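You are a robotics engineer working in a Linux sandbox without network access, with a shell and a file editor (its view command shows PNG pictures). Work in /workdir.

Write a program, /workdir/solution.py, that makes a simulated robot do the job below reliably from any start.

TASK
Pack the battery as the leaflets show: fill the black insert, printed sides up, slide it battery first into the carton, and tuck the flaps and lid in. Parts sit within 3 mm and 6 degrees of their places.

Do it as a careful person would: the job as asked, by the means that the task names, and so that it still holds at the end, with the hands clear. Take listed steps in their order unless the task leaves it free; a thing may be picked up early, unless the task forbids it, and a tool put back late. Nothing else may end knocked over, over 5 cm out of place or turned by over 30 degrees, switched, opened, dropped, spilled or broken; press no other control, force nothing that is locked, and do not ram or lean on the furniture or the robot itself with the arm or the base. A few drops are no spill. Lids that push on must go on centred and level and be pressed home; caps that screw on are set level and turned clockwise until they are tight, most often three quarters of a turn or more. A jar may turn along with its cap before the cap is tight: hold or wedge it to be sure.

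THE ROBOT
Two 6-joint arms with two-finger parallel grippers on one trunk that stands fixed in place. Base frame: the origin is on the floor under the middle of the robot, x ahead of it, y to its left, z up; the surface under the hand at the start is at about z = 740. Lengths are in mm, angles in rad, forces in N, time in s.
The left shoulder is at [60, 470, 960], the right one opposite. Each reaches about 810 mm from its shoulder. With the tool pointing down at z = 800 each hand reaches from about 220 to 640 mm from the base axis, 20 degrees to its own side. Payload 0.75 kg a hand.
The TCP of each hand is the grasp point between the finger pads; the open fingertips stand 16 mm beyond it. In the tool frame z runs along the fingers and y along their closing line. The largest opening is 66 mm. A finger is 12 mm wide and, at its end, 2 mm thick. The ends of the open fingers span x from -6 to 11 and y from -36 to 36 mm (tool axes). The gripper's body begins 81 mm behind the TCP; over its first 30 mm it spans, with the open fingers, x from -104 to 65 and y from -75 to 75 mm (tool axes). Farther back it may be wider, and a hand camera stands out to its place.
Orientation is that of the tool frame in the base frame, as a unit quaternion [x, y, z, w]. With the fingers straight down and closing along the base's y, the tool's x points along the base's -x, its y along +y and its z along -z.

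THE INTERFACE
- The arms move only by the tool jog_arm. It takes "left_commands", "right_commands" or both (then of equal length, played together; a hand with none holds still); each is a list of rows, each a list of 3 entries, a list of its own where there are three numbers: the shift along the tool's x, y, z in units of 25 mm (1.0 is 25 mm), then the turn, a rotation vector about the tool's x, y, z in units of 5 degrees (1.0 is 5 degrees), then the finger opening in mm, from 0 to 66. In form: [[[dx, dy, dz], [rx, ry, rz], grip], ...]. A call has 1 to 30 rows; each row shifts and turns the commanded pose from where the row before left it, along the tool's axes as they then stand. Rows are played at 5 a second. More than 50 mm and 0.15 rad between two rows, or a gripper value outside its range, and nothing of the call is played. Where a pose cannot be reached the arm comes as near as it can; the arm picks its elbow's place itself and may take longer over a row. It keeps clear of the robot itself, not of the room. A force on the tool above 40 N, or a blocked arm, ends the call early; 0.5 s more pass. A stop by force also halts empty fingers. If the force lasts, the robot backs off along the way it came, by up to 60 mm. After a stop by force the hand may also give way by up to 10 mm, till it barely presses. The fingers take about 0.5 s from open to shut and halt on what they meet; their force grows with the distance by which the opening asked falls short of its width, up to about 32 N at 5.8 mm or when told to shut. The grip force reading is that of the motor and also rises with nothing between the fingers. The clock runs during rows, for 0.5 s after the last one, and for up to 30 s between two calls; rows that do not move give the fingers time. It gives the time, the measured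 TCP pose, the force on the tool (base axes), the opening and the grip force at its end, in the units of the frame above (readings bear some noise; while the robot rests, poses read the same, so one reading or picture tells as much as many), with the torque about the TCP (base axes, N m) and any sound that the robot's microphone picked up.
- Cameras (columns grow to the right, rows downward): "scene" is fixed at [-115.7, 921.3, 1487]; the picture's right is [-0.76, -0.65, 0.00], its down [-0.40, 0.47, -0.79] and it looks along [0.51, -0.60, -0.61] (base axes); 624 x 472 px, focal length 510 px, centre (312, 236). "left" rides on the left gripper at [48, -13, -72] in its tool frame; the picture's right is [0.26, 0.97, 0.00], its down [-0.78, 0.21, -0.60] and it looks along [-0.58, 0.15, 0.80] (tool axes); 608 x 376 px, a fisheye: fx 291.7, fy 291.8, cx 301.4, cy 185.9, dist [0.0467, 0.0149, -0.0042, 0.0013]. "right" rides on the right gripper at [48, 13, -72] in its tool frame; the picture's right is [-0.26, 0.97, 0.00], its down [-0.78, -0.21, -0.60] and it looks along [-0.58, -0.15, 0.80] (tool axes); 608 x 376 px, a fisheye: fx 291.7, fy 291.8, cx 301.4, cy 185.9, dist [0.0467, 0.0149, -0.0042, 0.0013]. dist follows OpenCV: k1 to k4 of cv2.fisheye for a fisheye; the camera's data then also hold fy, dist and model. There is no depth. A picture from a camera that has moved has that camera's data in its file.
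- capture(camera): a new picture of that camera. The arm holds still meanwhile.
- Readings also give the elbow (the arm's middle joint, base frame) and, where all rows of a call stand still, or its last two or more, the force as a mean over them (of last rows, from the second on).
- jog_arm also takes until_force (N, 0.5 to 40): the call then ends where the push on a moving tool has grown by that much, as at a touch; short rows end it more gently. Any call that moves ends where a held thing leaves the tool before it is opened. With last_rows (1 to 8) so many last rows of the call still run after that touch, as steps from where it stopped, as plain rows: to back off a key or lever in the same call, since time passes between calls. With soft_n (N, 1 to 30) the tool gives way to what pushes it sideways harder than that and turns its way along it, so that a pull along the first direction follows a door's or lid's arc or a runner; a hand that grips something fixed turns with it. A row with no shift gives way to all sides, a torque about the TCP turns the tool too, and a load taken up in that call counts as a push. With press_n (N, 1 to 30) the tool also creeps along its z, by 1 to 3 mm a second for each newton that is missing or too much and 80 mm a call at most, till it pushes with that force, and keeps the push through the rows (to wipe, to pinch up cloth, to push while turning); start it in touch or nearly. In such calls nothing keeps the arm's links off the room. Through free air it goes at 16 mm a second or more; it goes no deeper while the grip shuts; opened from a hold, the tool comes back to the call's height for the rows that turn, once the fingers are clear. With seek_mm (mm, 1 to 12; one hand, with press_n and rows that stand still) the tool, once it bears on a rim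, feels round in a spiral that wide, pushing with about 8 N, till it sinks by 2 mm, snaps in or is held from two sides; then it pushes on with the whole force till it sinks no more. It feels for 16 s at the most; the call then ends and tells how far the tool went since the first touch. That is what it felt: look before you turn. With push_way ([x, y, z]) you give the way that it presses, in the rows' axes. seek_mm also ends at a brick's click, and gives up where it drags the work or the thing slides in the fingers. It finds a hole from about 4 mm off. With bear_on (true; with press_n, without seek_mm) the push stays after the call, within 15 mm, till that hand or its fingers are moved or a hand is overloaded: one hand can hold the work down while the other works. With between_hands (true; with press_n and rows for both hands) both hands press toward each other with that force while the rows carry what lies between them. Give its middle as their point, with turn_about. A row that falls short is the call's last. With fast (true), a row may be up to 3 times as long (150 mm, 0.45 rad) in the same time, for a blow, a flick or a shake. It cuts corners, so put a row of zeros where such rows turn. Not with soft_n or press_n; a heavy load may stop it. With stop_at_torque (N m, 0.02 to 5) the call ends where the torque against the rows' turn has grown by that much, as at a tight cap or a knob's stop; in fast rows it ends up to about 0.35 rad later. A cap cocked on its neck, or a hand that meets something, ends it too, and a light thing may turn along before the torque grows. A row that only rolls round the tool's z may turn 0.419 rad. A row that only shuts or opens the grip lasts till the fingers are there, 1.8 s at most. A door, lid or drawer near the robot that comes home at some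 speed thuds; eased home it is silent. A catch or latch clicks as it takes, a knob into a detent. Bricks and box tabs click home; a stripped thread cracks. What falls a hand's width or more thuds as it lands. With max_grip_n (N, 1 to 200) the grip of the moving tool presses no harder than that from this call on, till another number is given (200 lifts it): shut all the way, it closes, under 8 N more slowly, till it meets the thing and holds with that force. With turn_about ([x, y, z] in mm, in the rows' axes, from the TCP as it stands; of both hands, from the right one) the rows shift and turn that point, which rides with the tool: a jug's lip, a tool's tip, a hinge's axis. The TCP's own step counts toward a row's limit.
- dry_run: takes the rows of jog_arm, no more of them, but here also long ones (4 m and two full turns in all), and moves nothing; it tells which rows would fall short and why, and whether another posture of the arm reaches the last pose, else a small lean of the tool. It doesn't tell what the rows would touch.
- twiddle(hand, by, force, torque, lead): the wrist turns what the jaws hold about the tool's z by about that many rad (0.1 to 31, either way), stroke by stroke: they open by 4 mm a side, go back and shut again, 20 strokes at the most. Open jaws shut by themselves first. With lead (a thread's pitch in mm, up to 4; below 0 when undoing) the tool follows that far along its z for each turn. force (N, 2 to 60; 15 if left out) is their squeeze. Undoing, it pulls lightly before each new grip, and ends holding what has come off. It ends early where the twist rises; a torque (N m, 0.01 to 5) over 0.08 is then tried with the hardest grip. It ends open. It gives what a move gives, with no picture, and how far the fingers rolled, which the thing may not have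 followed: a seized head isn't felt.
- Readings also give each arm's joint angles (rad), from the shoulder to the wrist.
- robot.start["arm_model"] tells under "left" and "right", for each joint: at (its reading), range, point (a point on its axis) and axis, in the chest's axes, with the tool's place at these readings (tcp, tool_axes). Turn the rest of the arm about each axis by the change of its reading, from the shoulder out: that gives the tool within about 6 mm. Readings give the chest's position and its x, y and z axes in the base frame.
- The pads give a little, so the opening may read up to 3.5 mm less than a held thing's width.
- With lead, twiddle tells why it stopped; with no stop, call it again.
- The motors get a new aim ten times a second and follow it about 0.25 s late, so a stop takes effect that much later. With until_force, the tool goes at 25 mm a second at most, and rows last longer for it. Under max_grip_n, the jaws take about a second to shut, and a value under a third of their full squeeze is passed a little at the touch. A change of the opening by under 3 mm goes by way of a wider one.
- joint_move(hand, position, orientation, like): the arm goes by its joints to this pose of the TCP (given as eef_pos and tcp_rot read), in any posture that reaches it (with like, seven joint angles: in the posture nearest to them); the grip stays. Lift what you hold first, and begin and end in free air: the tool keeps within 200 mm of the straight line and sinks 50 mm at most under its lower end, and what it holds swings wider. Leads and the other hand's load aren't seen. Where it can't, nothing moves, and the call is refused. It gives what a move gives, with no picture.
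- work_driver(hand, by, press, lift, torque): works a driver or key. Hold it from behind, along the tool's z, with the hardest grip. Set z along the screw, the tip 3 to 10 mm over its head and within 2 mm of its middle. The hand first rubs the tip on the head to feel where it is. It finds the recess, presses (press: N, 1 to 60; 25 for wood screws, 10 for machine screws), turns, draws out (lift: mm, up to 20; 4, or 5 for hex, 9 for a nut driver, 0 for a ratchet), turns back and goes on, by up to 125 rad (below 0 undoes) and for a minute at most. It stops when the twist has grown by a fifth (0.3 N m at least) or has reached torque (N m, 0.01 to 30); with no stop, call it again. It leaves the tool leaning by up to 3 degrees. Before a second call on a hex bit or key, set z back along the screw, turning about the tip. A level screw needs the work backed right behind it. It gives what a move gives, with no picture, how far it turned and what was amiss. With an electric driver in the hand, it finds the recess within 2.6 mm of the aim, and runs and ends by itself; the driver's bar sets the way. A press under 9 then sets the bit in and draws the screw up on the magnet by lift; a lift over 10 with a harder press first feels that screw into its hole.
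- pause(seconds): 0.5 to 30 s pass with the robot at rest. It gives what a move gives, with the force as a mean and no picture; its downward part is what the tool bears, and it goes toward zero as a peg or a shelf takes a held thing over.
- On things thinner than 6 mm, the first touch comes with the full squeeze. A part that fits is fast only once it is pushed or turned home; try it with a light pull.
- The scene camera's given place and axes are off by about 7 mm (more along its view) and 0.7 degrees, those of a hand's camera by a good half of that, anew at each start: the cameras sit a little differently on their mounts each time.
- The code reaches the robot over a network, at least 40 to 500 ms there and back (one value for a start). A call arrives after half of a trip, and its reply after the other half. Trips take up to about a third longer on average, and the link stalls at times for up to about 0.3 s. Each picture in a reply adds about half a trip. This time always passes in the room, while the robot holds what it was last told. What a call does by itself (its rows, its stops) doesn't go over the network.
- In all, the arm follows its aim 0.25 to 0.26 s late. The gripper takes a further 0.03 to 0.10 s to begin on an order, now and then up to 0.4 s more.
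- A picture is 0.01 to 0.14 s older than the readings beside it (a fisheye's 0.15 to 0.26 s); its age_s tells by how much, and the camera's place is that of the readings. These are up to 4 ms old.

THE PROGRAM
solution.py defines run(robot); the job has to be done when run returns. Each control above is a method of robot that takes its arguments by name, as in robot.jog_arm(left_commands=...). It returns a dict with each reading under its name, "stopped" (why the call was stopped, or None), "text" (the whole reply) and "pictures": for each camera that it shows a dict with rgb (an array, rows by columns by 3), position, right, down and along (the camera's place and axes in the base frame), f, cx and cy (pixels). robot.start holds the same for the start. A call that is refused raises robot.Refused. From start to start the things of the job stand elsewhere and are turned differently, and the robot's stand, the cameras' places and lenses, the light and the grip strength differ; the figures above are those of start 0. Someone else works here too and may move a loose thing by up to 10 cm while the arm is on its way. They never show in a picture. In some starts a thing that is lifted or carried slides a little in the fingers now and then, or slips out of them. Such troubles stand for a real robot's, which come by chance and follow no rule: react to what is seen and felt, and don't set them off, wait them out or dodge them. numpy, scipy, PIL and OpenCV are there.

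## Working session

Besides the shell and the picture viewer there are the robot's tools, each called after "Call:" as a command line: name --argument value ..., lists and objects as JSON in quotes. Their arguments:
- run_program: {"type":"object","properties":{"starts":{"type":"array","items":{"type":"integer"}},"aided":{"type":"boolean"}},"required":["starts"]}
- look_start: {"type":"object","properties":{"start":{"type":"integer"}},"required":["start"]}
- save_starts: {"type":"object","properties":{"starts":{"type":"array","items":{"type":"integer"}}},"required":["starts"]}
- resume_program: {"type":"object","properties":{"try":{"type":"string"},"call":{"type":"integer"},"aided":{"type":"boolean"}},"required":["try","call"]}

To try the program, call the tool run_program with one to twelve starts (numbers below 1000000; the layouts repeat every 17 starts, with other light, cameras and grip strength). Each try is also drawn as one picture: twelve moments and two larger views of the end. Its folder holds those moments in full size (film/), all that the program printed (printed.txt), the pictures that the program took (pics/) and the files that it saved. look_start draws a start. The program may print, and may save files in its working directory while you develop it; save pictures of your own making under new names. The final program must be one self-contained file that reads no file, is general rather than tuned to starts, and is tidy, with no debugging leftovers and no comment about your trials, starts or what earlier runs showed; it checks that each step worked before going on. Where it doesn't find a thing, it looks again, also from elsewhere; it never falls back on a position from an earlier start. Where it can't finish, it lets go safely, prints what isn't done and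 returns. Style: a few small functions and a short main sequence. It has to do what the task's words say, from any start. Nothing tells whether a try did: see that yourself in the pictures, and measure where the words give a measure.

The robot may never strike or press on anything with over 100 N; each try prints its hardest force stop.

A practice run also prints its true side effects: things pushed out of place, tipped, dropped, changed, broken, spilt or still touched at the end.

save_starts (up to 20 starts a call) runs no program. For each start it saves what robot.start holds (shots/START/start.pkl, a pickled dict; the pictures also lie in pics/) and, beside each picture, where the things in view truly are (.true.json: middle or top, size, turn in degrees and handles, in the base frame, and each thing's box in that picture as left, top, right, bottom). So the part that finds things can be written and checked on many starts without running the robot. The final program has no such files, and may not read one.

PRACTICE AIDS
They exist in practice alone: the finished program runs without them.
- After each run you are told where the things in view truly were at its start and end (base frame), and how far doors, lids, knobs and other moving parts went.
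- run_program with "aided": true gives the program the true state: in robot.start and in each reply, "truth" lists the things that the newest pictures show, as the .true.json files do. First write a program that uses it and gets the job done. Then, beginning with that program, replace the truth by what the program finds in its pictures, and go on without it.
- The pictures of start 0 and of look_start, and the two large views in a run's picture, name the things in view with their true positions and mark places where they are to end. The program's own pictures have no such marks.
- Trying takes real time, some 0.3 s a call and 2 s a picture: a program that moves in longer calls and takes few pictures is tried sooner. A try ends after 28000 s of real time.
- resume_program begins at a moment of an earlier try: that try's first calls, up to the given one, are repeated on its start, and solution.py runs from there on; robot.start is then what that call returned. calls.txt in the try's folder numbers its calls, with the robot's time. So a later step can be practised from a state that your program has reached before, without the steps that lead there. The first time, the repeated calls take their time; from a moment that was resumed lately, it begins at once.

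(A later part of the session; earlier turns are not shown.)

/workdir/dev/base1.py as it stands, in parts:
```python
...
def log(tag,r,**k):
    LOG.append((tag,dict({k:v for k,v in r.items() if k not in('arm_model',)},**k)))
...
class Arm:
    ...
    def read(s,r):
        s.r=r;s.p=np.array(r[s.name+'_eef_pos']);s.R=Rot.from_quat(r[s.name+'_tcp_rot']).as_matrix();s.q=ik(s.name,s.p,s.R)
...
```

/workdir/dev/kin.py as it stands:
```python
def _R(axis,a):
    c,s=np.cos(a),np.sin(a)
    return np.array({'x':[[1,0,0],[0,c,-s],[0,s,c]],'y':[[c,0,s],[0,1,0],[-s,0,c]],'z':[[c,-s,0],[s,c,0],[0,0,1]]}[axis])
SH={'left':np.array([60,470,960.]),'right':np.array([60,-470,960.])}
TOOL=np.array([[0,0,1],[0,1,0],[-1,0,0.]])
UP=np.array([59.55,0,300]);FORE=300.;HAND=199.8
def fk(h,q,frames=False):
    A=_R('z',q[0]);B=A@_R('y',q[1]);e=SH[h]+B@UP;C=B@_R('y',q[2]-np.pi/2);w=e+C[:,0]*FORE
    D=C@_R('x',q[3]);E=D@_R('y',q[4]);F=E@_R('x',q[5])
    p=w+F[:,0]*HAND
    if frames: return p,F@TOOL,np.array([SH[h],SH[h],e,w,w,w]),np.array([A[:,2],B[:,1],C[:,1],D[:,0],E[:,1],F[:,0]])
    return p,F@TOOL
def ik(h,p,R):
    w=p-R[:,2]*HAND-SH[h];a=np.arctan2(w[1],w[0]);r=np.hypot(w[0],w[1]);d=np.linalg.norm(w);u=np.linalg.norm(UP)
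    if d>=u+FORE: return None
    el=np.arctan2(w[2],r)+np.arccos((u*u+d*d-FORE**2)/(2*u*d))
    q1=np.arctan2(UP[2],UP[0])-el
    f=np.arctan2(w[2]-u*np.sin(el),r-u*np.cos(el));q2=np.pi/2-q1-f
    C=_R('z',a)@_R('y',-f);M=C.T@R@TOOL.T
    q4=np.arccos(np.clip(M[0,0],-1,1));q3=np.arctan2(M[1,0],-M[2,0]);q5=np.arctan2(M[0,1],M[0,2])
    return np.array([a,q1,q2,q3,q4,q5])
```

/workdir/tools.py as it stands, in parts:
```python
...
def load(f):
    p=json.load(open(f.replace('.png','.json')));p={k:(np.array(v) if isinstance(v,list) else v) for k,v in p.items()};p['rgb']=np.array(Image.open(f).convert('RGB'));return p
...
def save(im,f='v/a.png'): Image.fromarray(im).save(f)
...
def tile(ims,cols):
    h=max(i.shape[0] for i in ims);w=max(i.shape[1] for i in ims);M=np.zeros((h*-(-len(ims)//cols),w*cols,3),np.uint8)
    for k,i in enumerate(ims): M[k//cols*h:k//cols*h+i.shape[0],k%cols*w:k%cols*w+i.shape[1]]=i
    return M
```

```bash
cd /workdir; cat dev/edge0.py; cat dev/e4.py; cat mont.py; cat shots/0/pics/*scene.true.json | head -150
```

```text
from tools import *
from scipy.ndimage import map_coordinates, gaussian_filter
GREEN=np.array([-.5,1,-.5]);GREY=np.ones(3)/3
def mount(h):
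    s=1 if h=='left' else -1
    return Rot.from_matrix(np.array([[.2562*s,.9666,0],[-.7755,.2056*s,-.5968],[-.577,.1527*s,.8024]]).T).as_matrix(),np.array([48,-12.8*s,-71.8])
FV=np.array([[7.9,0,16.5],[-1.7,0,15.7],[7.9,1.54,16.75],[17.3,21.6,-30],[-21.7,5.45,-40]])
def fingerpts(w,dt=0):
    E=[(0,1,np.linspace(.2,.8,6)),(2,3,np.linspace(.04,.6,20)),(1,4,np.linspace(.04,.8,20))]
    P=np.vstack([FV[a]+(t[:,None]+dt)*(FV[b]-FV[a]) for a,b,t in E])+[0,w/2,0];return np.vstack([P,P*[1,-1,1]])
def search(p,u,n,W,rad,thr=3):
    if 'f32' not in p: p['f32']=cv2.GaussianBlur(p['rgb'].astype(np.float32),(0,0),.7)
    o=np.arange(-rad-1,rad+1.01,.5);S=(u[:,None]+o[None,:,None]*n[:,None]).astype(np.float32)
    G=(cv2.remap(p['f32'],S[...,0],S[...,1],cv2.INTER_LINEAR,borderMode=cv2.BORDER_REPLICATE)*W[:,None]).sum(2)
    D=G[:,2:]-G[:,:-2];i=np.clip(D.argmax(1),1,D.shape[1]-2);a=np.arange(len(i))
    l,c,r=D[a,i-1],D[a,i],D[a,i+1];off=o[i+1]+.5*np.clip(.5*(l-r)/(l-2*c+r-1e-9),-1,1)
    ok=(c>thr)&(c>=l)&(c>=r)&(u[:,0]>3)&(u[:,0]<604)&(u[:,1]>3)&(u[:,1]<372)
    return off,ok
def fit_mount(pics,h):
    R,c=mount(h);m=np.zeros(6)
    f=lambda p,m,P:projc(p,(P-c-m[:3])@(R@Rot.from_rotvec(m[3:]*.001).as_matrix()))
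    sg=np.r_[np.ones(6),-np.ones(20),np.ones(20)];sg=np.r_[sg,-sg]
    for rad in (24,16,10,5,3,2):
        J=[];r=[]
        for p,w in pics:
            P=fingerpts(w);u=f(p,m,P);t=f(p,m,fingerpts(w,.01))-u;t/=np.linalg.norm(t,axis=1)[:,None];n=t[:,::-1]*[1,-1]*-sg[:,None]
            off,ok=search(p,u,n,np.tile([0,1.,0],(len(u),1)),rad,8)
            J.append(np.array([((f(p,m+e*.01,P)-u)*n).sum(1)/.01 for e in np.eye(6)]).T[ok]);r.append(off[ok])
        J=np.vstack(J);r=np.concatenate(r);d=np.zeros(6);Pm=np.diag(.3/np.array([2.5,2.5,4,4,4,4]))**2*10
        for _ in range(8):
            W=1/(1+((r-J@d)/(rad*.15))**2)**2;d=np.linalg.solve(J.T@(J*W[:,None])+Pm,J.T@(W*r)-Pm@m)
        m=m+d
    return R@Rot.from_rotvec(m[3:]*.001).as_matrix(),c+m[:3],m
def fmask(p,M,w):
    im=np.zeros(p['rgb'].shape[:2],np.uint8)
    V=np.array([[8,0,17],[-2,0,16],[8,1.6,17],[17.3,21.6,-30],[-21.7,5.4,-40],[17,5,-30],[19,45,-25],[24,45,-40],[24,5,-40],[-25,6,-70],[0,45,-70]])+[0,w/2,0]
    for s in(1,-1):
        for sub in(V[:6],V[3:]):
            X=(sub*[1,s,1]-M[1])@M[0];X=np.array([a+(b-a)*t for a in X for b in X for t in(0,.25,.5)])
            cv2.fillConvexPoly(im,cv2.convexHull(projc(p,X).astype(np.int32)),1)
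    return cv2.dilate(im,np.ones((7,7),np.uint8))
GN=['L','W','Lb','Wb','r','bx0','bx1','by','ax0','ax1','ay','fx0','fx1','fy','sx0','sx1','sy0','sy1','zl','za','zf','zs']
G0=np.array([93.5,50,93.5,50,7,20.5,79.6,37.5,-85.5,3.4,20,-54.5,-27.7,40.7,24.5,75.3,3.3,32.1,8.2,6.7,4,5.5])
def seg(a,b,n): 
    a=np.array(a,float);b=np.array(b,float);t=(np.arange(n)[:,None]+1)/(n+1);return a+t*(b-a),np.tile((b-a)/np.linalg.norm(b-a),(n,1))
def insert_edges(gv):
    g=dict(zip(GN,gv));out=[]
    def add(a,b,n,o,kind,zb):
        P,T=seg(a,b,n);out.append(np.c_[P,T,np.tile(o,(n,1)),np.full(n,kind),np.full(n,zb)])
    for L,W,z,kind in((g['L'],g['W'],14,0),(g['Lb'],g['Wb'],0,1)):
        for s in(1,-1):
            add((-85,s*W,z),(85,s*W,z),40,(0,s,0),kind,0);add((s*L,-42,z),(s*L,42,z),20,(s,0,0),kind,0)
    def wall(a,b,n,o,zt,zb):
        add((*a,zt),(*b,zt),n,(*o,0),2,zb);add((*a,zb),(*b,zb),n,(*o,0),3,zt)
    for s in(1,-1):
        wall((g['bx0'],s*g['by']),(g['bx1'],s*g['by']),14,(0,-s),14,g['zl'])
        wall((g['ax0'],s*g['ay']),(g['fx0'],s*g['ay']),7,(0,-s),14,g['za']);wall((g['fx1'],s*g['ay']),(g['ax1'],s*g['ay']),7,(0,-s),14,g['za'])
        wall((g['fx0'],s*g['fy']),(g['fx1'],s*g['fy']),6,(0,-s),14,g['zf'])
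        wall((g['fx0'],s*g['ay']),(g['fx0'],s*g['fy']),5,(1,0),14,g['zf']);wall((g['fx1'],s*g['ay']),(g['fx1'],s*g['fy']),5,(-1,0),14,g['zf'])
        wall((g['sx0'],s*g['sy0']),(g['sx1'],s*g['sy0']),10,(0,s),g['zl'],g['zs']);wall((g['sx0'],s*g['sy1']),(g['sx1'],s*g['sy1']),10,(0,-s),g['zl'],g['zs'])
        wall((g['sx0'],s*g['sy0']),(g['sx0'],s*g['sy1']),6,(1,0),g['zl'],g['zs']);wall((g['sx1'],s*g['sy0']),(g['sx1'],s*g['sy1']),6,(-1,0),g['zl'],g['zs'])
    for k,o,y in(('bx0',1,'by'),('bx1',-1,'by'),('ax0',1,'ay'),('ax1',-1,'ay')): wall((g[k],-g[y]),(g[k],g[y]),14,(o,0),14,g['zl' if y=='by' else 'za'])
    return np.vstack(out)
def observe(p,mask,R,c,E,rad):
    P,T,O,kind,zo=E[:,:3],E[:,3:6],E[:,6:9],E[:,9],E[:,10]
    f=lambda X:projc(p,(X-c)@R);u=f(P);t=f(P+.1*T)-u;t/=np.linalg.norm(t,axis=1)[:,None];n=t[:,::-1]*[1,-1];n*=np.sign(((f(P+.1*O)-u)*n).sum(1))[:,None]
    facing=((c-P)*O).sum(1)>0;wd=np.abs(((f(np.c_[P[:,:2],zo])-u)*n).sum(1))
    use=np.where(kind==0,~facing,np.where(kind==1,facing,facing&(wd>3)&(rad<3.5)))
    W=np.where((kind<2)[:,None],GREEN,np.where((kind==2)[:,None],-GREY,GREY))
    off,ok=search(p,u,n,W,rad,2.5);ui=np.clip(u.round().astype(int),0,[607,375])
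    return u+off[:,None]*n,n,ok&use&(mask[ui[:,1],ui[:,0]]==0)
def run(robot):
    A={h:Arm(robot,h) for h in SH}
    T={}
    for t in robot.start['truth']: T.setdefault(t['name'],t)
    car=np.array(T['open battery carton']['centre']);rest=T['parts rest'];c=np.array(rest['centre']);Z=rz(rest['yaw'])
    A['right'].go([330,-430,1000],DOWN);a=A['left']
    for x,y in((-90,0),(10,-30),(100,0)):
        p=c+Z@[x,y,0]
        for R,up in((rz(-35)@ry(12)@DOWN,60),(rz(-90)@ry(-5)@DOWN,48)):
            P=p+[0,0,up]-R[:,0]*8
            if ik('left',P,R) is None: continue
            a.go(P+[0,0,30],R);a.go(P,R,hold=2);a.look('part');a.go(P+[0,0,40],R)
    m=car+[0,-99,0]
    a.go(m+[0,-20,130],DOWN)
    for P,R in((m+[0,60,110],rz(90)@ry(30)@DOWN),(m+[0,-10,50],rz(90)@ry(10)@DOWN),(m+[0,-55,15],rz(90)@ry(-35)@DOWN),(m+[-45,-45,15],rz(60)@ry(-35)@DOWN),(m+[-50,-20,50],DOWN),(m+[-85,-20,10],ry(-25)@DOWN),(m+[-50,-20,60],DOWN),(m+[40,-20,45],ry(15)@DOWN)):
        a.go(P,R,hold=2);a.look('carton')
    dump()
import sys
from PIL import Image, ImageDraw
def mont(files,out,cols,scale=1,labels=None):
    ims=[Image.open(f).convert('RGB') if isinstance(f,str) else f for f in files]
    w=max(i.width for i in ims); h=max(i.height for i in ims)
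    w=int(w*scale);h=int(h*scale)
    rows=(len(ims)+cols-1)//cols
    M=Image.new('RGB',(w*cols,h*rows))
    for k,i in enumerate(ims):
        i=i.resize((int(i.width*scale),int(i.height*scale)),Image.LANCZOS)
        d=ImageDraw.Draw(i); d.text((4,4),labels[k] if labels else (files[k][-28:] if isinstance(files[k],str) else str(k)),fill=(255,255,0))
        M.paste(i,((k%cols)*w,(k//cols)*h))
    M.save(out)
if __name__=='__main__':
    mont(sys.argv[4:],sys.argv[1],int(sys.argv[2]),float(sys.argv[3]))
{"time_s": 0.0, "things": [{"name": "pocket insert", "centre": [276.0, 124.0, 747.0], "size": [187.0, 100.0, 14.0], "yaw": 93.0, "tilt": 0, "foot_top_z": [740.0, 754.0], "box": [376, 234, 438, 299]}, {"name": "replacement battery", "centre": [417.0, 294.0, 762.0], "size": [86.0, 37.0, 5.0], "yaw": -81.0, "tilt": 0, "foot_top_z": [760.0, 765.0], "box": [300, 257, 335, 286]}, {"name": "warranty booklet", "centre": [446.0, 107.0, 761.0], "size": [56.0, 72.0, 3.0], "yaw": -81.0, "tilt": 0, "foot_top_z": [760.0, 763.0], "box": [341, 215, 379, 237]}, {"name": "adhesive strip pack", "centre": [403.0, 191.0, 761.0], "size": [48.0, 26.0, 2.0], "yaw": -81.0, "tilt": 0, "foot_top_z": [760.0, 762.0], "box": [343, 243, 363, 258]}, {"name": "adhesive strip pack", "centre": [462.0, 200.0, 761.0], "size": [48.0, 26.0, 2.0], "yaw": -81.0, "tilt": 0, "foot_top_z": [760.0, 762.0], "box": [320, 234, 340, 250]}, {"name": "open battery carton", "centre": [370.0, 490.0, 780.0], "size": [109.0, 198.0, 20.0], "yaw": 180.0, "tilt": 0, "foot_top_z": [770.0, 790.0], "box": [207, 284, 327, 380]}, {"name": "dust flap", "centre": [425.0, 382.0, 781.0], "handles": [[427.0, 376.0, 781.0]], "moves": "turns", "axis": [0.0, 0.0, 1.0], "pivot": [423.0, 390.0, 781.0], "now": 105.0, "shut_open": [0.0, 150.0]},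 {"name": "tuck tongue", "centre": [369.0, 366.0, 768.0], "handles": [[369.0, 361.0, 768.0]], "moves": "turns", "axis": [1.0, -0.01, 0.0], "pivot": [369.0, 373.0, 768.0], "now": 80.0, "shut_open": [-20.0, 90.0], "box": [292, 285, 333, 309]}, {"name": "carton lid", "centre": [369.0, 381.0, 769.0], "handles": [[369.0, 373.0, 768.0]], "moves": "turns", "axis": [1.0, -0.01, 0.0], "pivot": [369.0, 389.0, 771.0], "now": 100.0, "shut_open": [0.0, 175.0], "box": [291, 287, 331, 315]}, {"name": "parts rest", "centre": [431.0, 205.0, 750.0], "size": [290.0, 110.0, 20.0], "yaw": -81.0, "tilt": 0, "foot_top_z": [740.0, 760.0], "box": [283, 215, 389, 303]}, {"name": "leaflet", "centre": [670.0, 57.0, 873.0], "size": [420.0, 193.0, 265.0], "yaw": -90.0, "tilt": 0, "foot_top_z": [740.0, 1005.0], "box": [218, 81, 378, 243]}, {"name": "white cell nest", "centre": [525.0, -288.0, 746.0], "size": [54.0, 126.0, 12.0], "yaw": -90.0, "tilt": 0, "foot_top_z": [740.0, 752.0], "box": [395, 147, 439, 170]}]}
```

View /workdir/start0/pics/000_scene.png

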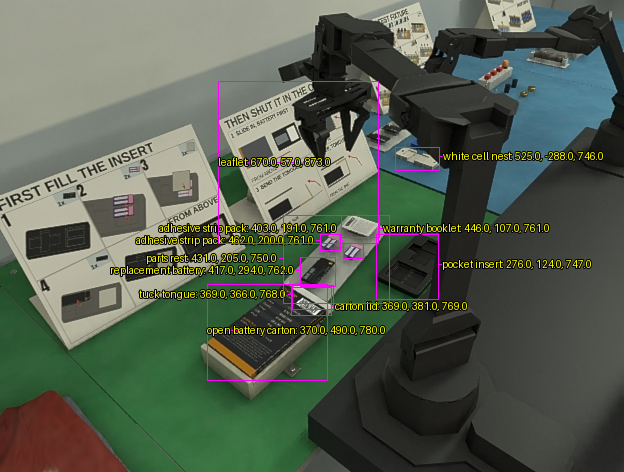

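```bash
cd /workdir; ls runs/006_start5 runs/006_start5/pics; python3 - <<'E'
from tools import *
L=pickle.load(open('runs/006_start5/log.pkl','rb'))
ims=[r['pictures']['left']['rgb'] for t,r in L if t=='carton']
save(tile(ims,2),'v/a.png')
for t,r in L:
    if t=='carton': print(r['state']['left_eef_pos'], r.keys());last=r
for t in last['truth']: print(t)
print({k:v for k,v in last['pictures']['left'].items() if k!='rgb'})
print(last['state']['text'])
E
```

```text
runs/006_start5:
calls.txt
film
film.png
log.pkl
pics
printed.txt
solution.py

runs/006_start5/pics:
000_left.json
000_left.png
000_right.json
000_right.png
000_scene.json
000_scene.png
007_left.json
007_left.png
012_left.json
012_left.png
017_left.json
017_left.png
022_left.json
022_left.png
027_left.json
027_left.png
034_left.json
034_left.png
036_left.json
036_left.png
040_left.json
040_left.png
043_left.json
043_left.png
047_left.json
047_left.png
051_left.json
051_left.png
055_left.json
055_left.png
058_left.json
058_left.png
[422.7, 399.7, 891.9] dict_keys(['stopped', 'text', 'taken', 'truth', 'pictures', 'h', 'state'])
[420.4, 333.6, 833.1] dict_keys(['stopped', 'text', 'taken', 'truth', 'pictures', 'h', 'state'])
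[421.7, 290.1, 797.4] dict_keys(['stopped', 'text', 'taken', 'truth', 'pictures', 'h', 'state'])
[379.2, 299.1, 792.7] dict_keys(['stopped', 'text', 'taken', 'truth', 'pictures', 'h', 'state'])
[371.6, 320.1, 828.1] dict_keys(['stopped', 'text', 'taken', 'truth', 'pictures', 'h', 'state'])
[338.7, 323.0, 789.7] dict_keys(['stopped', 'text', 'taken', 'truth', 'pictures', 'h', 'state'])
[369.3, 320.9, 841.6] dict_keys(['stopped', 'text', 'taken', 'truth', 'pictures', 'h', 'state'])
[459.8, 320.3, 826.4] dict_keys(['stopped', 'text', 'taken', 'truth', 'pictures', 'h', 'state'])
{'name': 'pocket insert', 'centre': [331.0, 127.0, 747.0], 'size': [187.0, 100.0, 14.0], 'yaw': -102.0, 'tilt': 0, 'foot_top_z': [740.0, 754.0]}
{'name': 'replacement battery', 'centre': [490.0, 247.0, 762.0], 'size': [86.0, 37.0, 5.0], 'yaw': -91.0, 'tilt': 0, 'foot_top_z': [760.0, 765.0]}
{'name': 'warranty booklet', 'centre': [486.0, 57.0, 761.0], 'size': [56.0, 72.0, 3.0], 'yaw': -91.0, 'tilt': 0, 'foot_top_z': [760.0, 763.0]}
{'name': 'adhesive strip pack', 'centre': [458.0, 148.0, 761.0], 'size': [48.0, 26.0, 2.0], 'yaw': -91.0, 'tilt': 0, 'foot_top_z': [760.0, 762.0]}
{'name': 'adhesive strip pack', 'centre': [518.0, 146.0, 761.0], 'size': [48.0, 26.0, 2.0], 'yaw': -91.0, 'tilt': 0, 'foot_top_z': [760.0, 762.0]}
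{'name': 'open battery carton', 'centre': [420.0, 440.0, 780.0], 'size': [109.0, 198.0, 20.0], 'yaw': 180.0, 'tilt': 0, 'foot_top_z': [770.0, 790.0]}
{'name': 'dust flap', 'centre': [476.0, 332.0, 781.0], 'handles': [[477.0, 326.0, 781.0]], 'moves': 'turns', 'axis': [0.0, 0.0, 1.0], 'pivot': [474.0, 340.0, 781.0], 'now': 105.0, 'shut_open': [0.0, 150.0]}
{'name': 'tuck tongue', 'centre': [420.0, 316.0, 768.0], 'handles': [[420.0, 311.0, 768.0]], 'moves': 'turns', 'axis': [1.0, 0.0, 0.0], 'pivot': [420.0, 323.0, 768.0], 'now': 80.0, 'shut_open': [-20.0, 90.0]}
{'name': 'carton lid', 'centre': [420.0, 331.0, 769.0], 'handles': [[420.0, 323.0, 768.0]], 'moves': 'turns', 'axis': [1.0, 0.0, 0.0], 'pivot': [420.0, 339.0, 771.0], 'now': 100.0, 'shut_open': [0.0, 175.0]}
{'name': 'dust flap', 'centre': [364.0, 332.0, 781.0], 'handles': [[363.0, 326.0, 781.0]], 'moves': 'turns', 'axis': [0.0, 0.0, -1.0], 'pivot': [366.0, 340.0, 781.0], 'now': 105.0, 'shut_open': [0.0, 150.0]}
{'name': 'parts rest', 'centre': [488.0, 157.0, 750.0], 'size': [290.0, 110.0, 20.0], 'yaw': -91.0, 'tilt': 0, 'foot_top_z': [740.0, 760.0]}
{'name': 'leaflet', 'centre': [728.0, 488.0, 873.0], 'size': [420.0, 193.0, 265.0], 'yaw': -88.0, 'tilt': 0, 'foot_top_z': [740.0, 1005.0]}
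{'name': 'blue cell nest', 'centre': [575.0, -423.0, 746.0], 'size': [54.0, 126.0, 12.0], 'yaw': -90.0, 'tilt': 0, 'foot_top_z': [740.0, 752.0]}
{'name': 'yellow cell nest', 'centre': [575.0, -508.0, 746.0], 'size': [54.0, 126.0, 12.0], 'yaw': -90.0, 'tilt': 0, 'foot_top_z': [740.0, 752.0]}
{'name': 'white cell nest', 'centre': [575.0, -338.0, 746.0], 'size': [54.0, 126.0, 12.0], 'yaw': -90.0, 'tilt': 0, 'foot_top_z': [740.0, 752.0]}
{'name': 'leaflet', 'centre': [740.0, 30.0, 873.0], 'size': [420.0, 193.0, 265.0], 'yaw': -88.0, 'tilt': 0, 'foot_top_z': [740.0, 1005.0]}
{'position': array([431. , 307.2, 908.1]), 'right': array([-0.25,  0.97,  0.07]), 'down': array([0.9 , 0.2 , 0.38]), 'along': array([ 0.35,  0.15, -0.92]), 'f': 291.7, 'cx': 301.4, 'cy': 185.9, 'fy': 291.8, 'dist': array([ 0.05,  0.01, -0.  ,  0.  ]), 'model': 'fisheye', 'age_s': 0.179}
time: 107.4
left_eef_pos: [459.8, 320.3, 826.4]
left_tcp_rot: [0.002, 0.992, 0.002, -0.13]
left_wrist_force: [-9.9, 2.1, 1.0]
left_mean force: [-10.18, 2.56, 1.39]
left_wrist_torque: [0.13, -0.05, 0.08]
left_gripper_width: 66.0
left_grasp_force: 0.1
left_joint angles: [0.321, 0.6, 0.0, 1.511, 0.082, 1.281, 0.284]
left_elbow: [267.3, 401.3, 1175.5]
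right_eef_pos: [328.0, -428.2, 998.0]
right_tcp_rot: [0.0, 1.0, 0.009, -0.001]
right_wrist_force: [0.1, -0.1, -0.3]
right_mean force: [0.55, 0.11, -0.02]
right_wrist_torque: [0.0, 0.0, -0.01]
right_gripper_width: 66.0
right_grasp_force: 0.0
right_joint angles: [0.141, -0.265, 0.0, 2.063, 0.017, 1.344, 0.136]
right_elbow: [36.5, -473.6, 1267.2]
left joints allow a turn about the tool's z of: [3.316, -2.793]
chest position: [0.0, 0.1, 960.1]
chest axes: [[1.0, 0.0, 0.0], [0.0, 1.0, 0.0], [0.0, 0.0, 1.0]]
```

View /workdir/v/a.png

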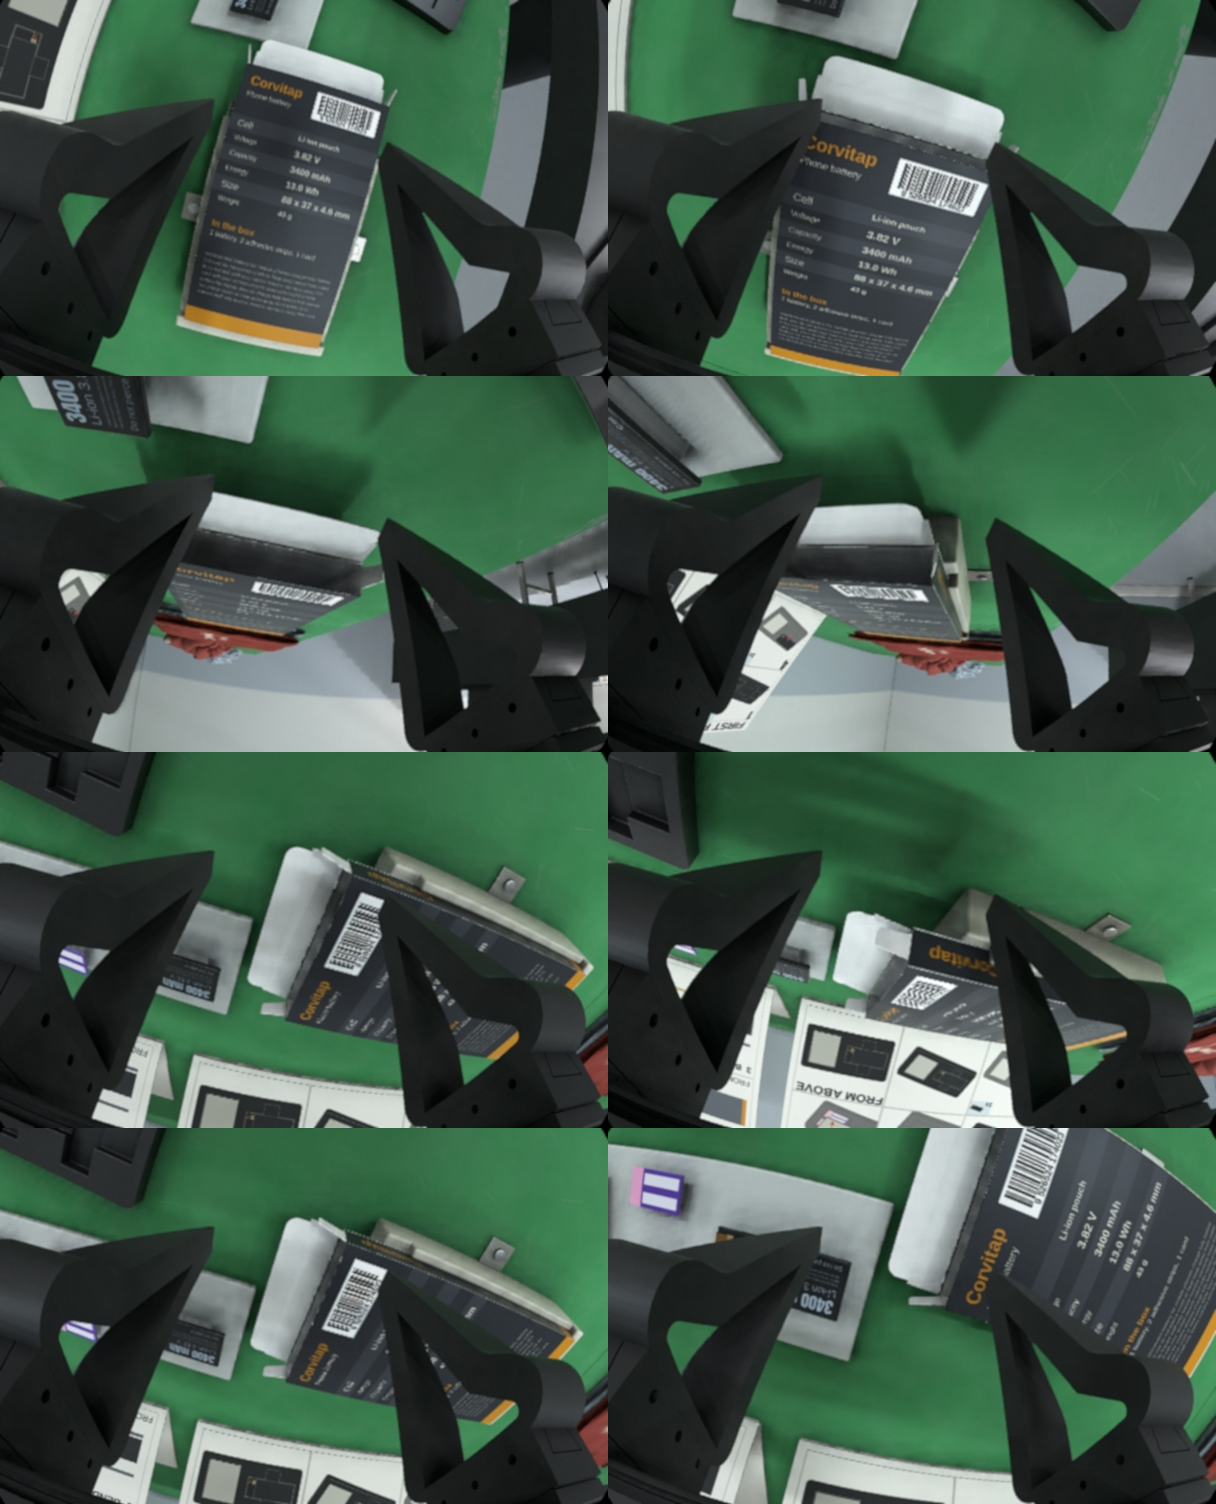

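```bash
cd /workdir; python3 - <<'E'
from tools import *
ims=[]
for run in ('006_start5','006_start10'):
    L=pickle.load(open('runs/%s/log.pkl'%run,'rb'))
    ims+=[r['pictures']['left']['rgb'] for t,r in L if t=='part']
print(len(ims))
save(tile([ims[i] for i in (0,1,2,4,9,10)],2),'v/a.png')
import glob
for s in range(17):
    T={}
    for f in glob.glob('shots/%d/pics/*.true.json'%s):
        for t in json.load(open(f))['things']:
            T.setdefault(t['name'],[])
            if t['centre'] not in [u['centre'] for u in T[t['name']]]: T[t['name']].append(t)
    f=lambda n:' '.join('(%d,%d,%d)'%(*t['centre'][:2],t['yaw']) for t in T.get(n,[]))
    print(s,'ins',f('pocket insert'),'rest',f('parts rest'),'car',f('open battery carton'),'leaf',f('leaflet'))
E
```

```text
10Traceback (most recent call last):
  File "<stdin>", line 7, in <module>
IndexError: list index out of range
```

View /workdir/v/a.png

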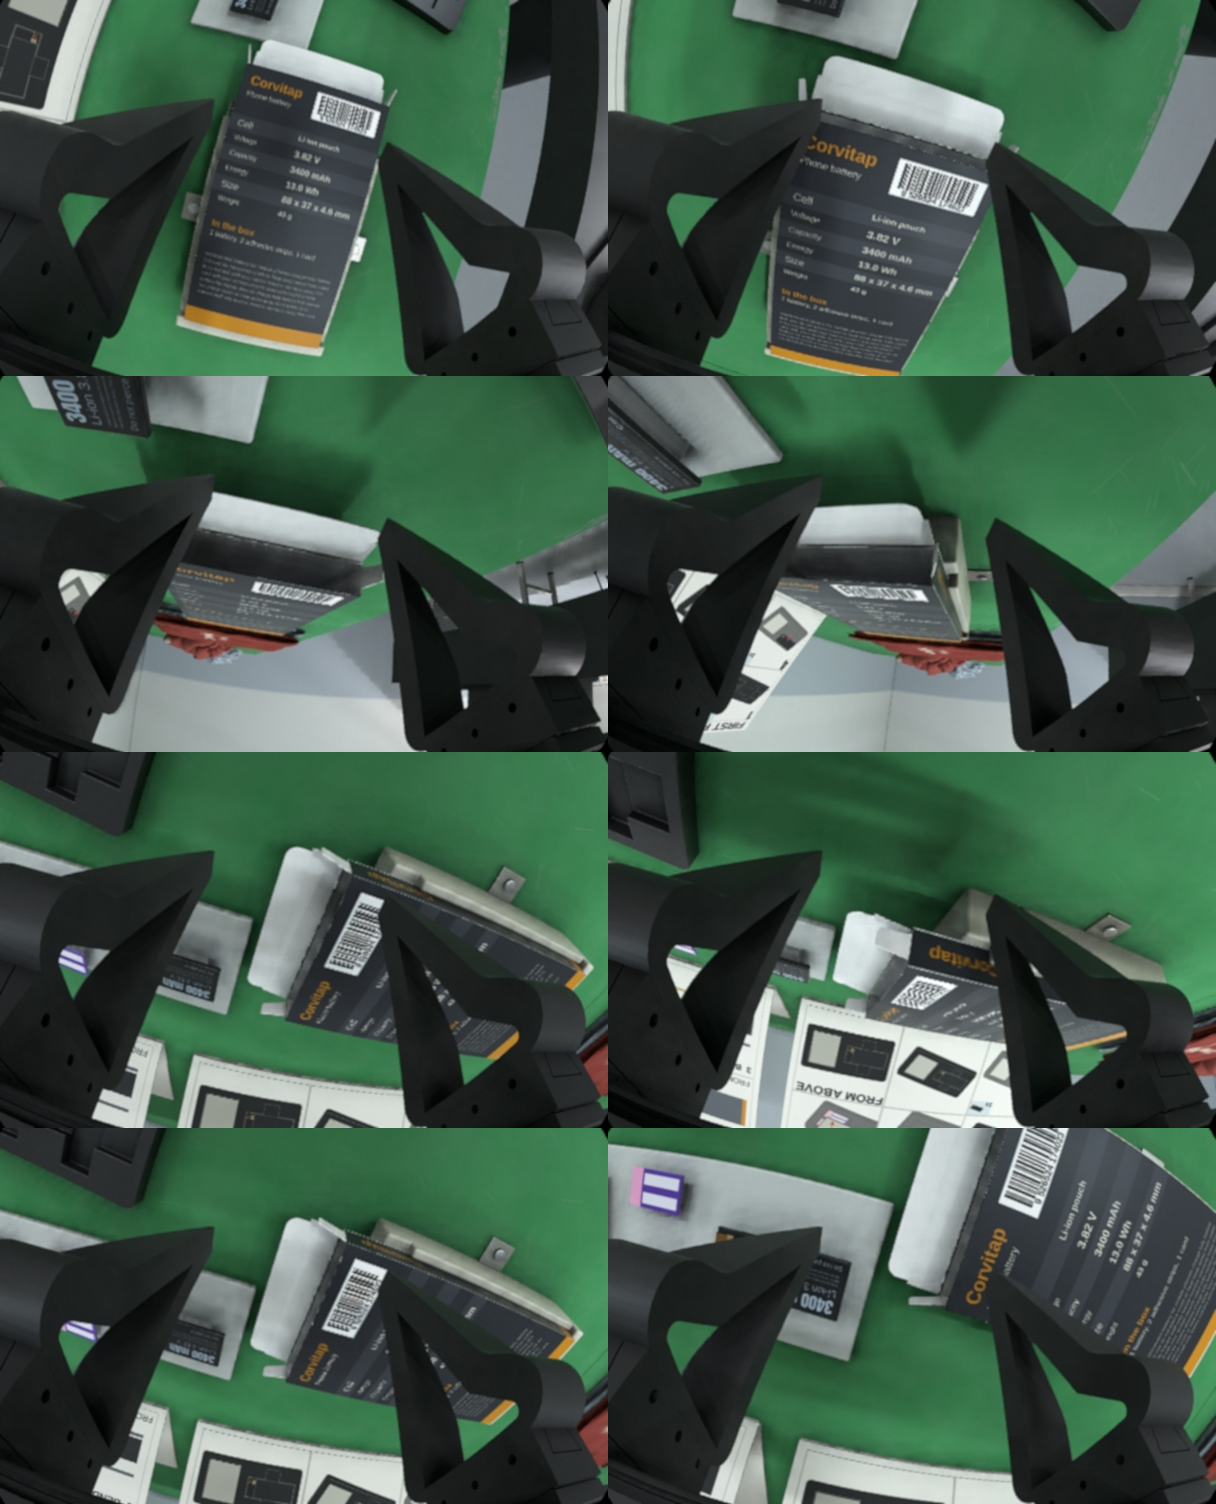

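```bash
cd /workdir; python3 - <<'E'
from tools import *
ims=[]
for run in ('006_start5','006_start10'):
    L=pickle.load(open('runs/%s/log.pkl'%run,'rb'))
    ims+=[r['pictures']['left']['rgb'] for t,r in L if t=='part']
save(tile([ims[i][:300,60:560] for i in (0,1,2,4,8,9)],2),'v/a.png')
import glob
for s in range(17):
    T={}
    for f in glob.glob('shots/%d/pics/*.true.json'%s):
        for t in json.load(open(f))['things']:
            T.setdefault(t['name'],[])
            if t['centre'] not in [u['centre'] for u in T[t['name']]]: T[t['name']].append(t)
    f=lambda n:' '.join('(%d,%d,%d)'%(*t['centre'][:2],t['yaw']) for t in T.get(n,[]))
    print(s,'ins',f('pocket insert'),'rest',f('parts rest'),'car',f('open battery carton'),'leaf',f('leaflet'))
E
```

```text
0 ins (276,124,93) rest (431,205,-81) car (370,490,180) leaf (670,57,-90)
1 ins (335,31,-99) rest (483,-32,-88) car (370,340,180) leaf (675,-81,-88)
2 ins (345,-54,83) rest (485,-13,-93) car (370,440,180) leaf 
3 ins (255,60,-95) rest (410,-41,-79) car (320,340,180) leaf (672,-73,-90) (655,375,-82)
4 ins (242,241,-99) rest (449,110,-91) car (320,490,180) leaf (675,69,-90) (673,528,-101)
5 ins (331,127,-102) rest (488,157,-91) car (420,440,180) leaf (728,488,-88)
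6 ins (270,175,-78) rest (425,4,-87) car (320,390,180) leaf (615,-36,-95) (633,426,-89)
7 ins (237,213,-111) rest (452,65,-88) car (320,490,180) leaf (549,523,-97) (656,64,-86)
8 ins (302,167,-88) rest (453,75,-84) car (370,490,180) leaf (646,530,-86)
9 ins (248,-57,-103) rest (426,-10,-95) car (320,340,180) leaf (650,-89,-89) (629,370,-90)
10 ins (338,189,-79) rest (519,184,-105) car (420,490,180) leaf (745,72,-93)
11 ins (389,-64,91) rest (559,94,-96) car (470,390,180) leaf 
12 ins (301,131,-65) rest (518,141,-92) car (370,440,180) leaf (689,35,-90) (712,483,-94)
13 ins (227,86,-74) rest (399,40,-99) car (320,440,180) leaf (649,14,-92) (653,476,-88)
14 ins (332,37,90) rest (463,118,-88) car (320,440,180) leaf (666,482,-97) (676,15,-85)
15 ins (353,66,75) rest (538,88,-85) car (420,490,180) leaf (729,72,-88)
16 ins (281,132,-71) rest (497,194,-85) car (370,540,180) leaf (645,576,-87) (699,118,-85)
```

View /workdir/v/a.png

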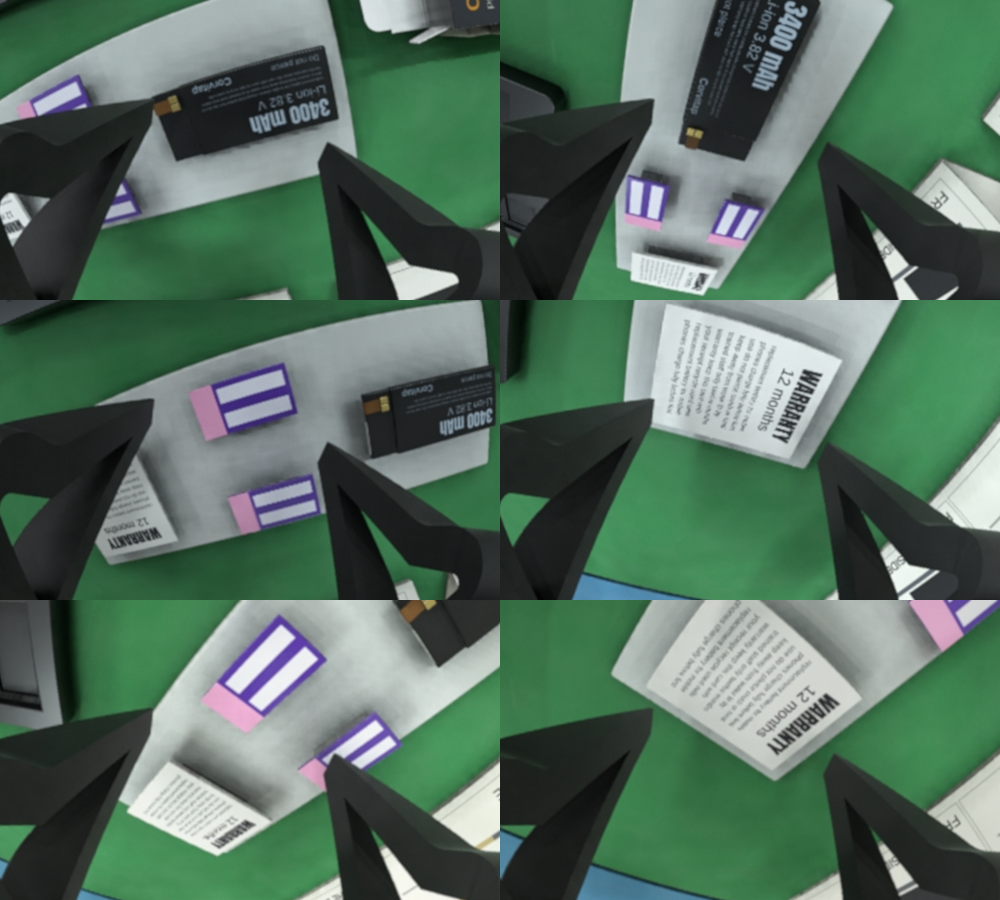

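```bash
cd /workdir; cat > fit_sag.py <<'E'
from tools import *
import glob
exec(open('dev/kin.py').read())
D=[]
for f in sorted(glob.glob('runs/00[456]*/log.pkl')):
    L=pickle.load(open(f,'rb'));prev={}
    for t,r in L:
        if 'qc' not in r: continue
        h=r['h'];q=np.array(r[h+'_joint angles'])[[0,1,3,4,5,6]]*([-1,1,1,-1,1,-1] if h=='left' else 1)
        if h in prev and 'out of reach' not in r['text']:
            p,R,O,A=fk(h,q,True)
            D.append((q,(r['qc']-q)*1000,(q-prev[h])*1000,p,O,A,R))
        prev[h]=q
print(len(D))
for j in range(6):
    X=[];y=[]
    for q,e,dq,p,O,A,R in D:
        if abs(dq[j])<8 or np.abs(e).max()>70: continue
        lev=lambda P:np.cross(A[j],P-O[j])[2]/100
        f=[lev(O[2]) if j<2 else 0,lev(O[3]) if j<3 else 0,lev(p)]
        X.append(f+[np.sign(dq[j])]);y.append(e[j])
    X=np.array(X);y=np.array(y);g=np.zeros(len(y))
    for it in range(5):
        M=np.c_[X,np.abs(g)*X[:,3]];c=np.linalg.lstsq(M,y,rcond=1e-6)[0];g=X[:,:3]@c[:3]
    print(j,len(y),c,'res',(y-M@c).std().round(2),'mean',(y-M@c).mean().round(2))
E
python3 fit_sag.py
```

```text
594
0 76 [0.   0.   0.   4.76 0.  ] res 2.43 mean -0.49
1 112 [ 6.15 -1.34  2.13  4.77  0.42] res 5.82 mean 0.44
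2 154 [ 0.   -5.04  5.94  5.96 -0.16] res 9.57 mean 0.13
3 116 [  0.    -0.   -10.3   -0.46   1.26] res 5.87 mean -0.12
4 175 [ 0.    0.    3.4   0.98 -0.49] res 5.23 mean -3.78
5 137 [ 0.    0.   -0.    4.04  0.  ] res 5.17 mean -1.01
```

```bash
cd /workdir; cat > fit_sag.py <<'E'
from tools import *
import glob
exec(open('dev/kin.py').read())
D=[]
for k,f in enumerate(sorted(glob.glob('runs/00[456]*/log.pkl'))):
    L=pickle.load(open(f,'rb'));prev={}
    for t,r in L:
        if 'qc' not in r: continue
        h=r['h'];q=np.array(r[h+'_joint angles'])[[0,1,3,4,5,6]]*([-1,1,1,-1,1,-1] if h=='left' else 1)
        if h in prev and 'out of reach' not in r['text']:
            p,R,O,A=fk(h,q,True)
            D.append((q,(r['qc']-q)*1000,(q-prev[h])*1000,p,O,A,R,k))
        prev[h]=q
for j in range(6):
    X=[];y=[];K=[]
    for q,e,dq,p,O,A,R,k in D:
        if abs(dq[j])<3 or np.abs(e).max()>70: continue
        lev=lambda P:np.cross(A[j],P-O[j])[2]/100
        f=[lev(O[2]) if j<2 else 0,lev(O[3]) if j<3 else 0,lev(p)]
        X.append(f+[np.sign(dq[j])]);y.append(e[j]);K.append(k)
    X=np.array(X);y=np.array(y);K=np.array(K);g=np.zeros(len(y));w=np.ones(len(y))
    for it in range(25):
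        M=np.c_[X,np.abs(g)*X[:,3]*(j in(1,2))];c=np.linalg.lstsq(M*w[:,None],y*w,rcond=1e-6)[0];g=X[:,:3]@c[:3];r=y-M@c;w=1/np.sqrt(1+(r/2)**2)
    print(j,len(y),c,'mad',1.48*np.median(np.abs(r)).round(2),[(np.median(r[K==k]).round(1),np.median((r*X[:,3])[K==k]).round(1)) for k in np.unique(K)].__repr__().replace('np.float64',''))
E
python3 fit_sag.py
```

```text
0 197 [0.   0.   0.   3.58 0.  ] mad 1.554 [((-0.2), (-0.2)), ((-0.3), (0.1)), ((2.4), (2.5)), ((-2.5), (2.7))]
1 295 [19.7  -6.51  1.33  8.86  0.23] mad 2.6048 [((-0.6), (0.1)), ((-0.2), (-0.1)), ((5.1), (-1.8)), ((7.0), (-1.7))]
2 340 [ 0.   -3.36  5.1   6.04 -0.35] mad 5.535200000000001 [((0.0), (0.4)), ((-0.7), (-0.9)), ((12.9), (9.0)), ((11.4), (7.6))]
3 273 [ 0.   -0.    6.19  0.02  0.  ] mad 3.8627999999999996 [((0.2), (-0.2)), ((0.6), (0.2)), ((0.2), (0.8)), ((-5.3), (2.6))]
4 356 [ 0.   -0.    4.67  0.39  0.  ] mad 4.3808 [((-1.0), (-0.7)), ((-0.8), (0.3)), ((-8.1), (0.3)), ((-8.9), (6.1))]
5 265 [ 0.   0.  -0.   3.7  0. ] mad 5.2096 [((-0.7), (-1.5)), ((-0.1), (0.1)), ((-0.6), (3.7)), ((-2.7), (2.8))]
```

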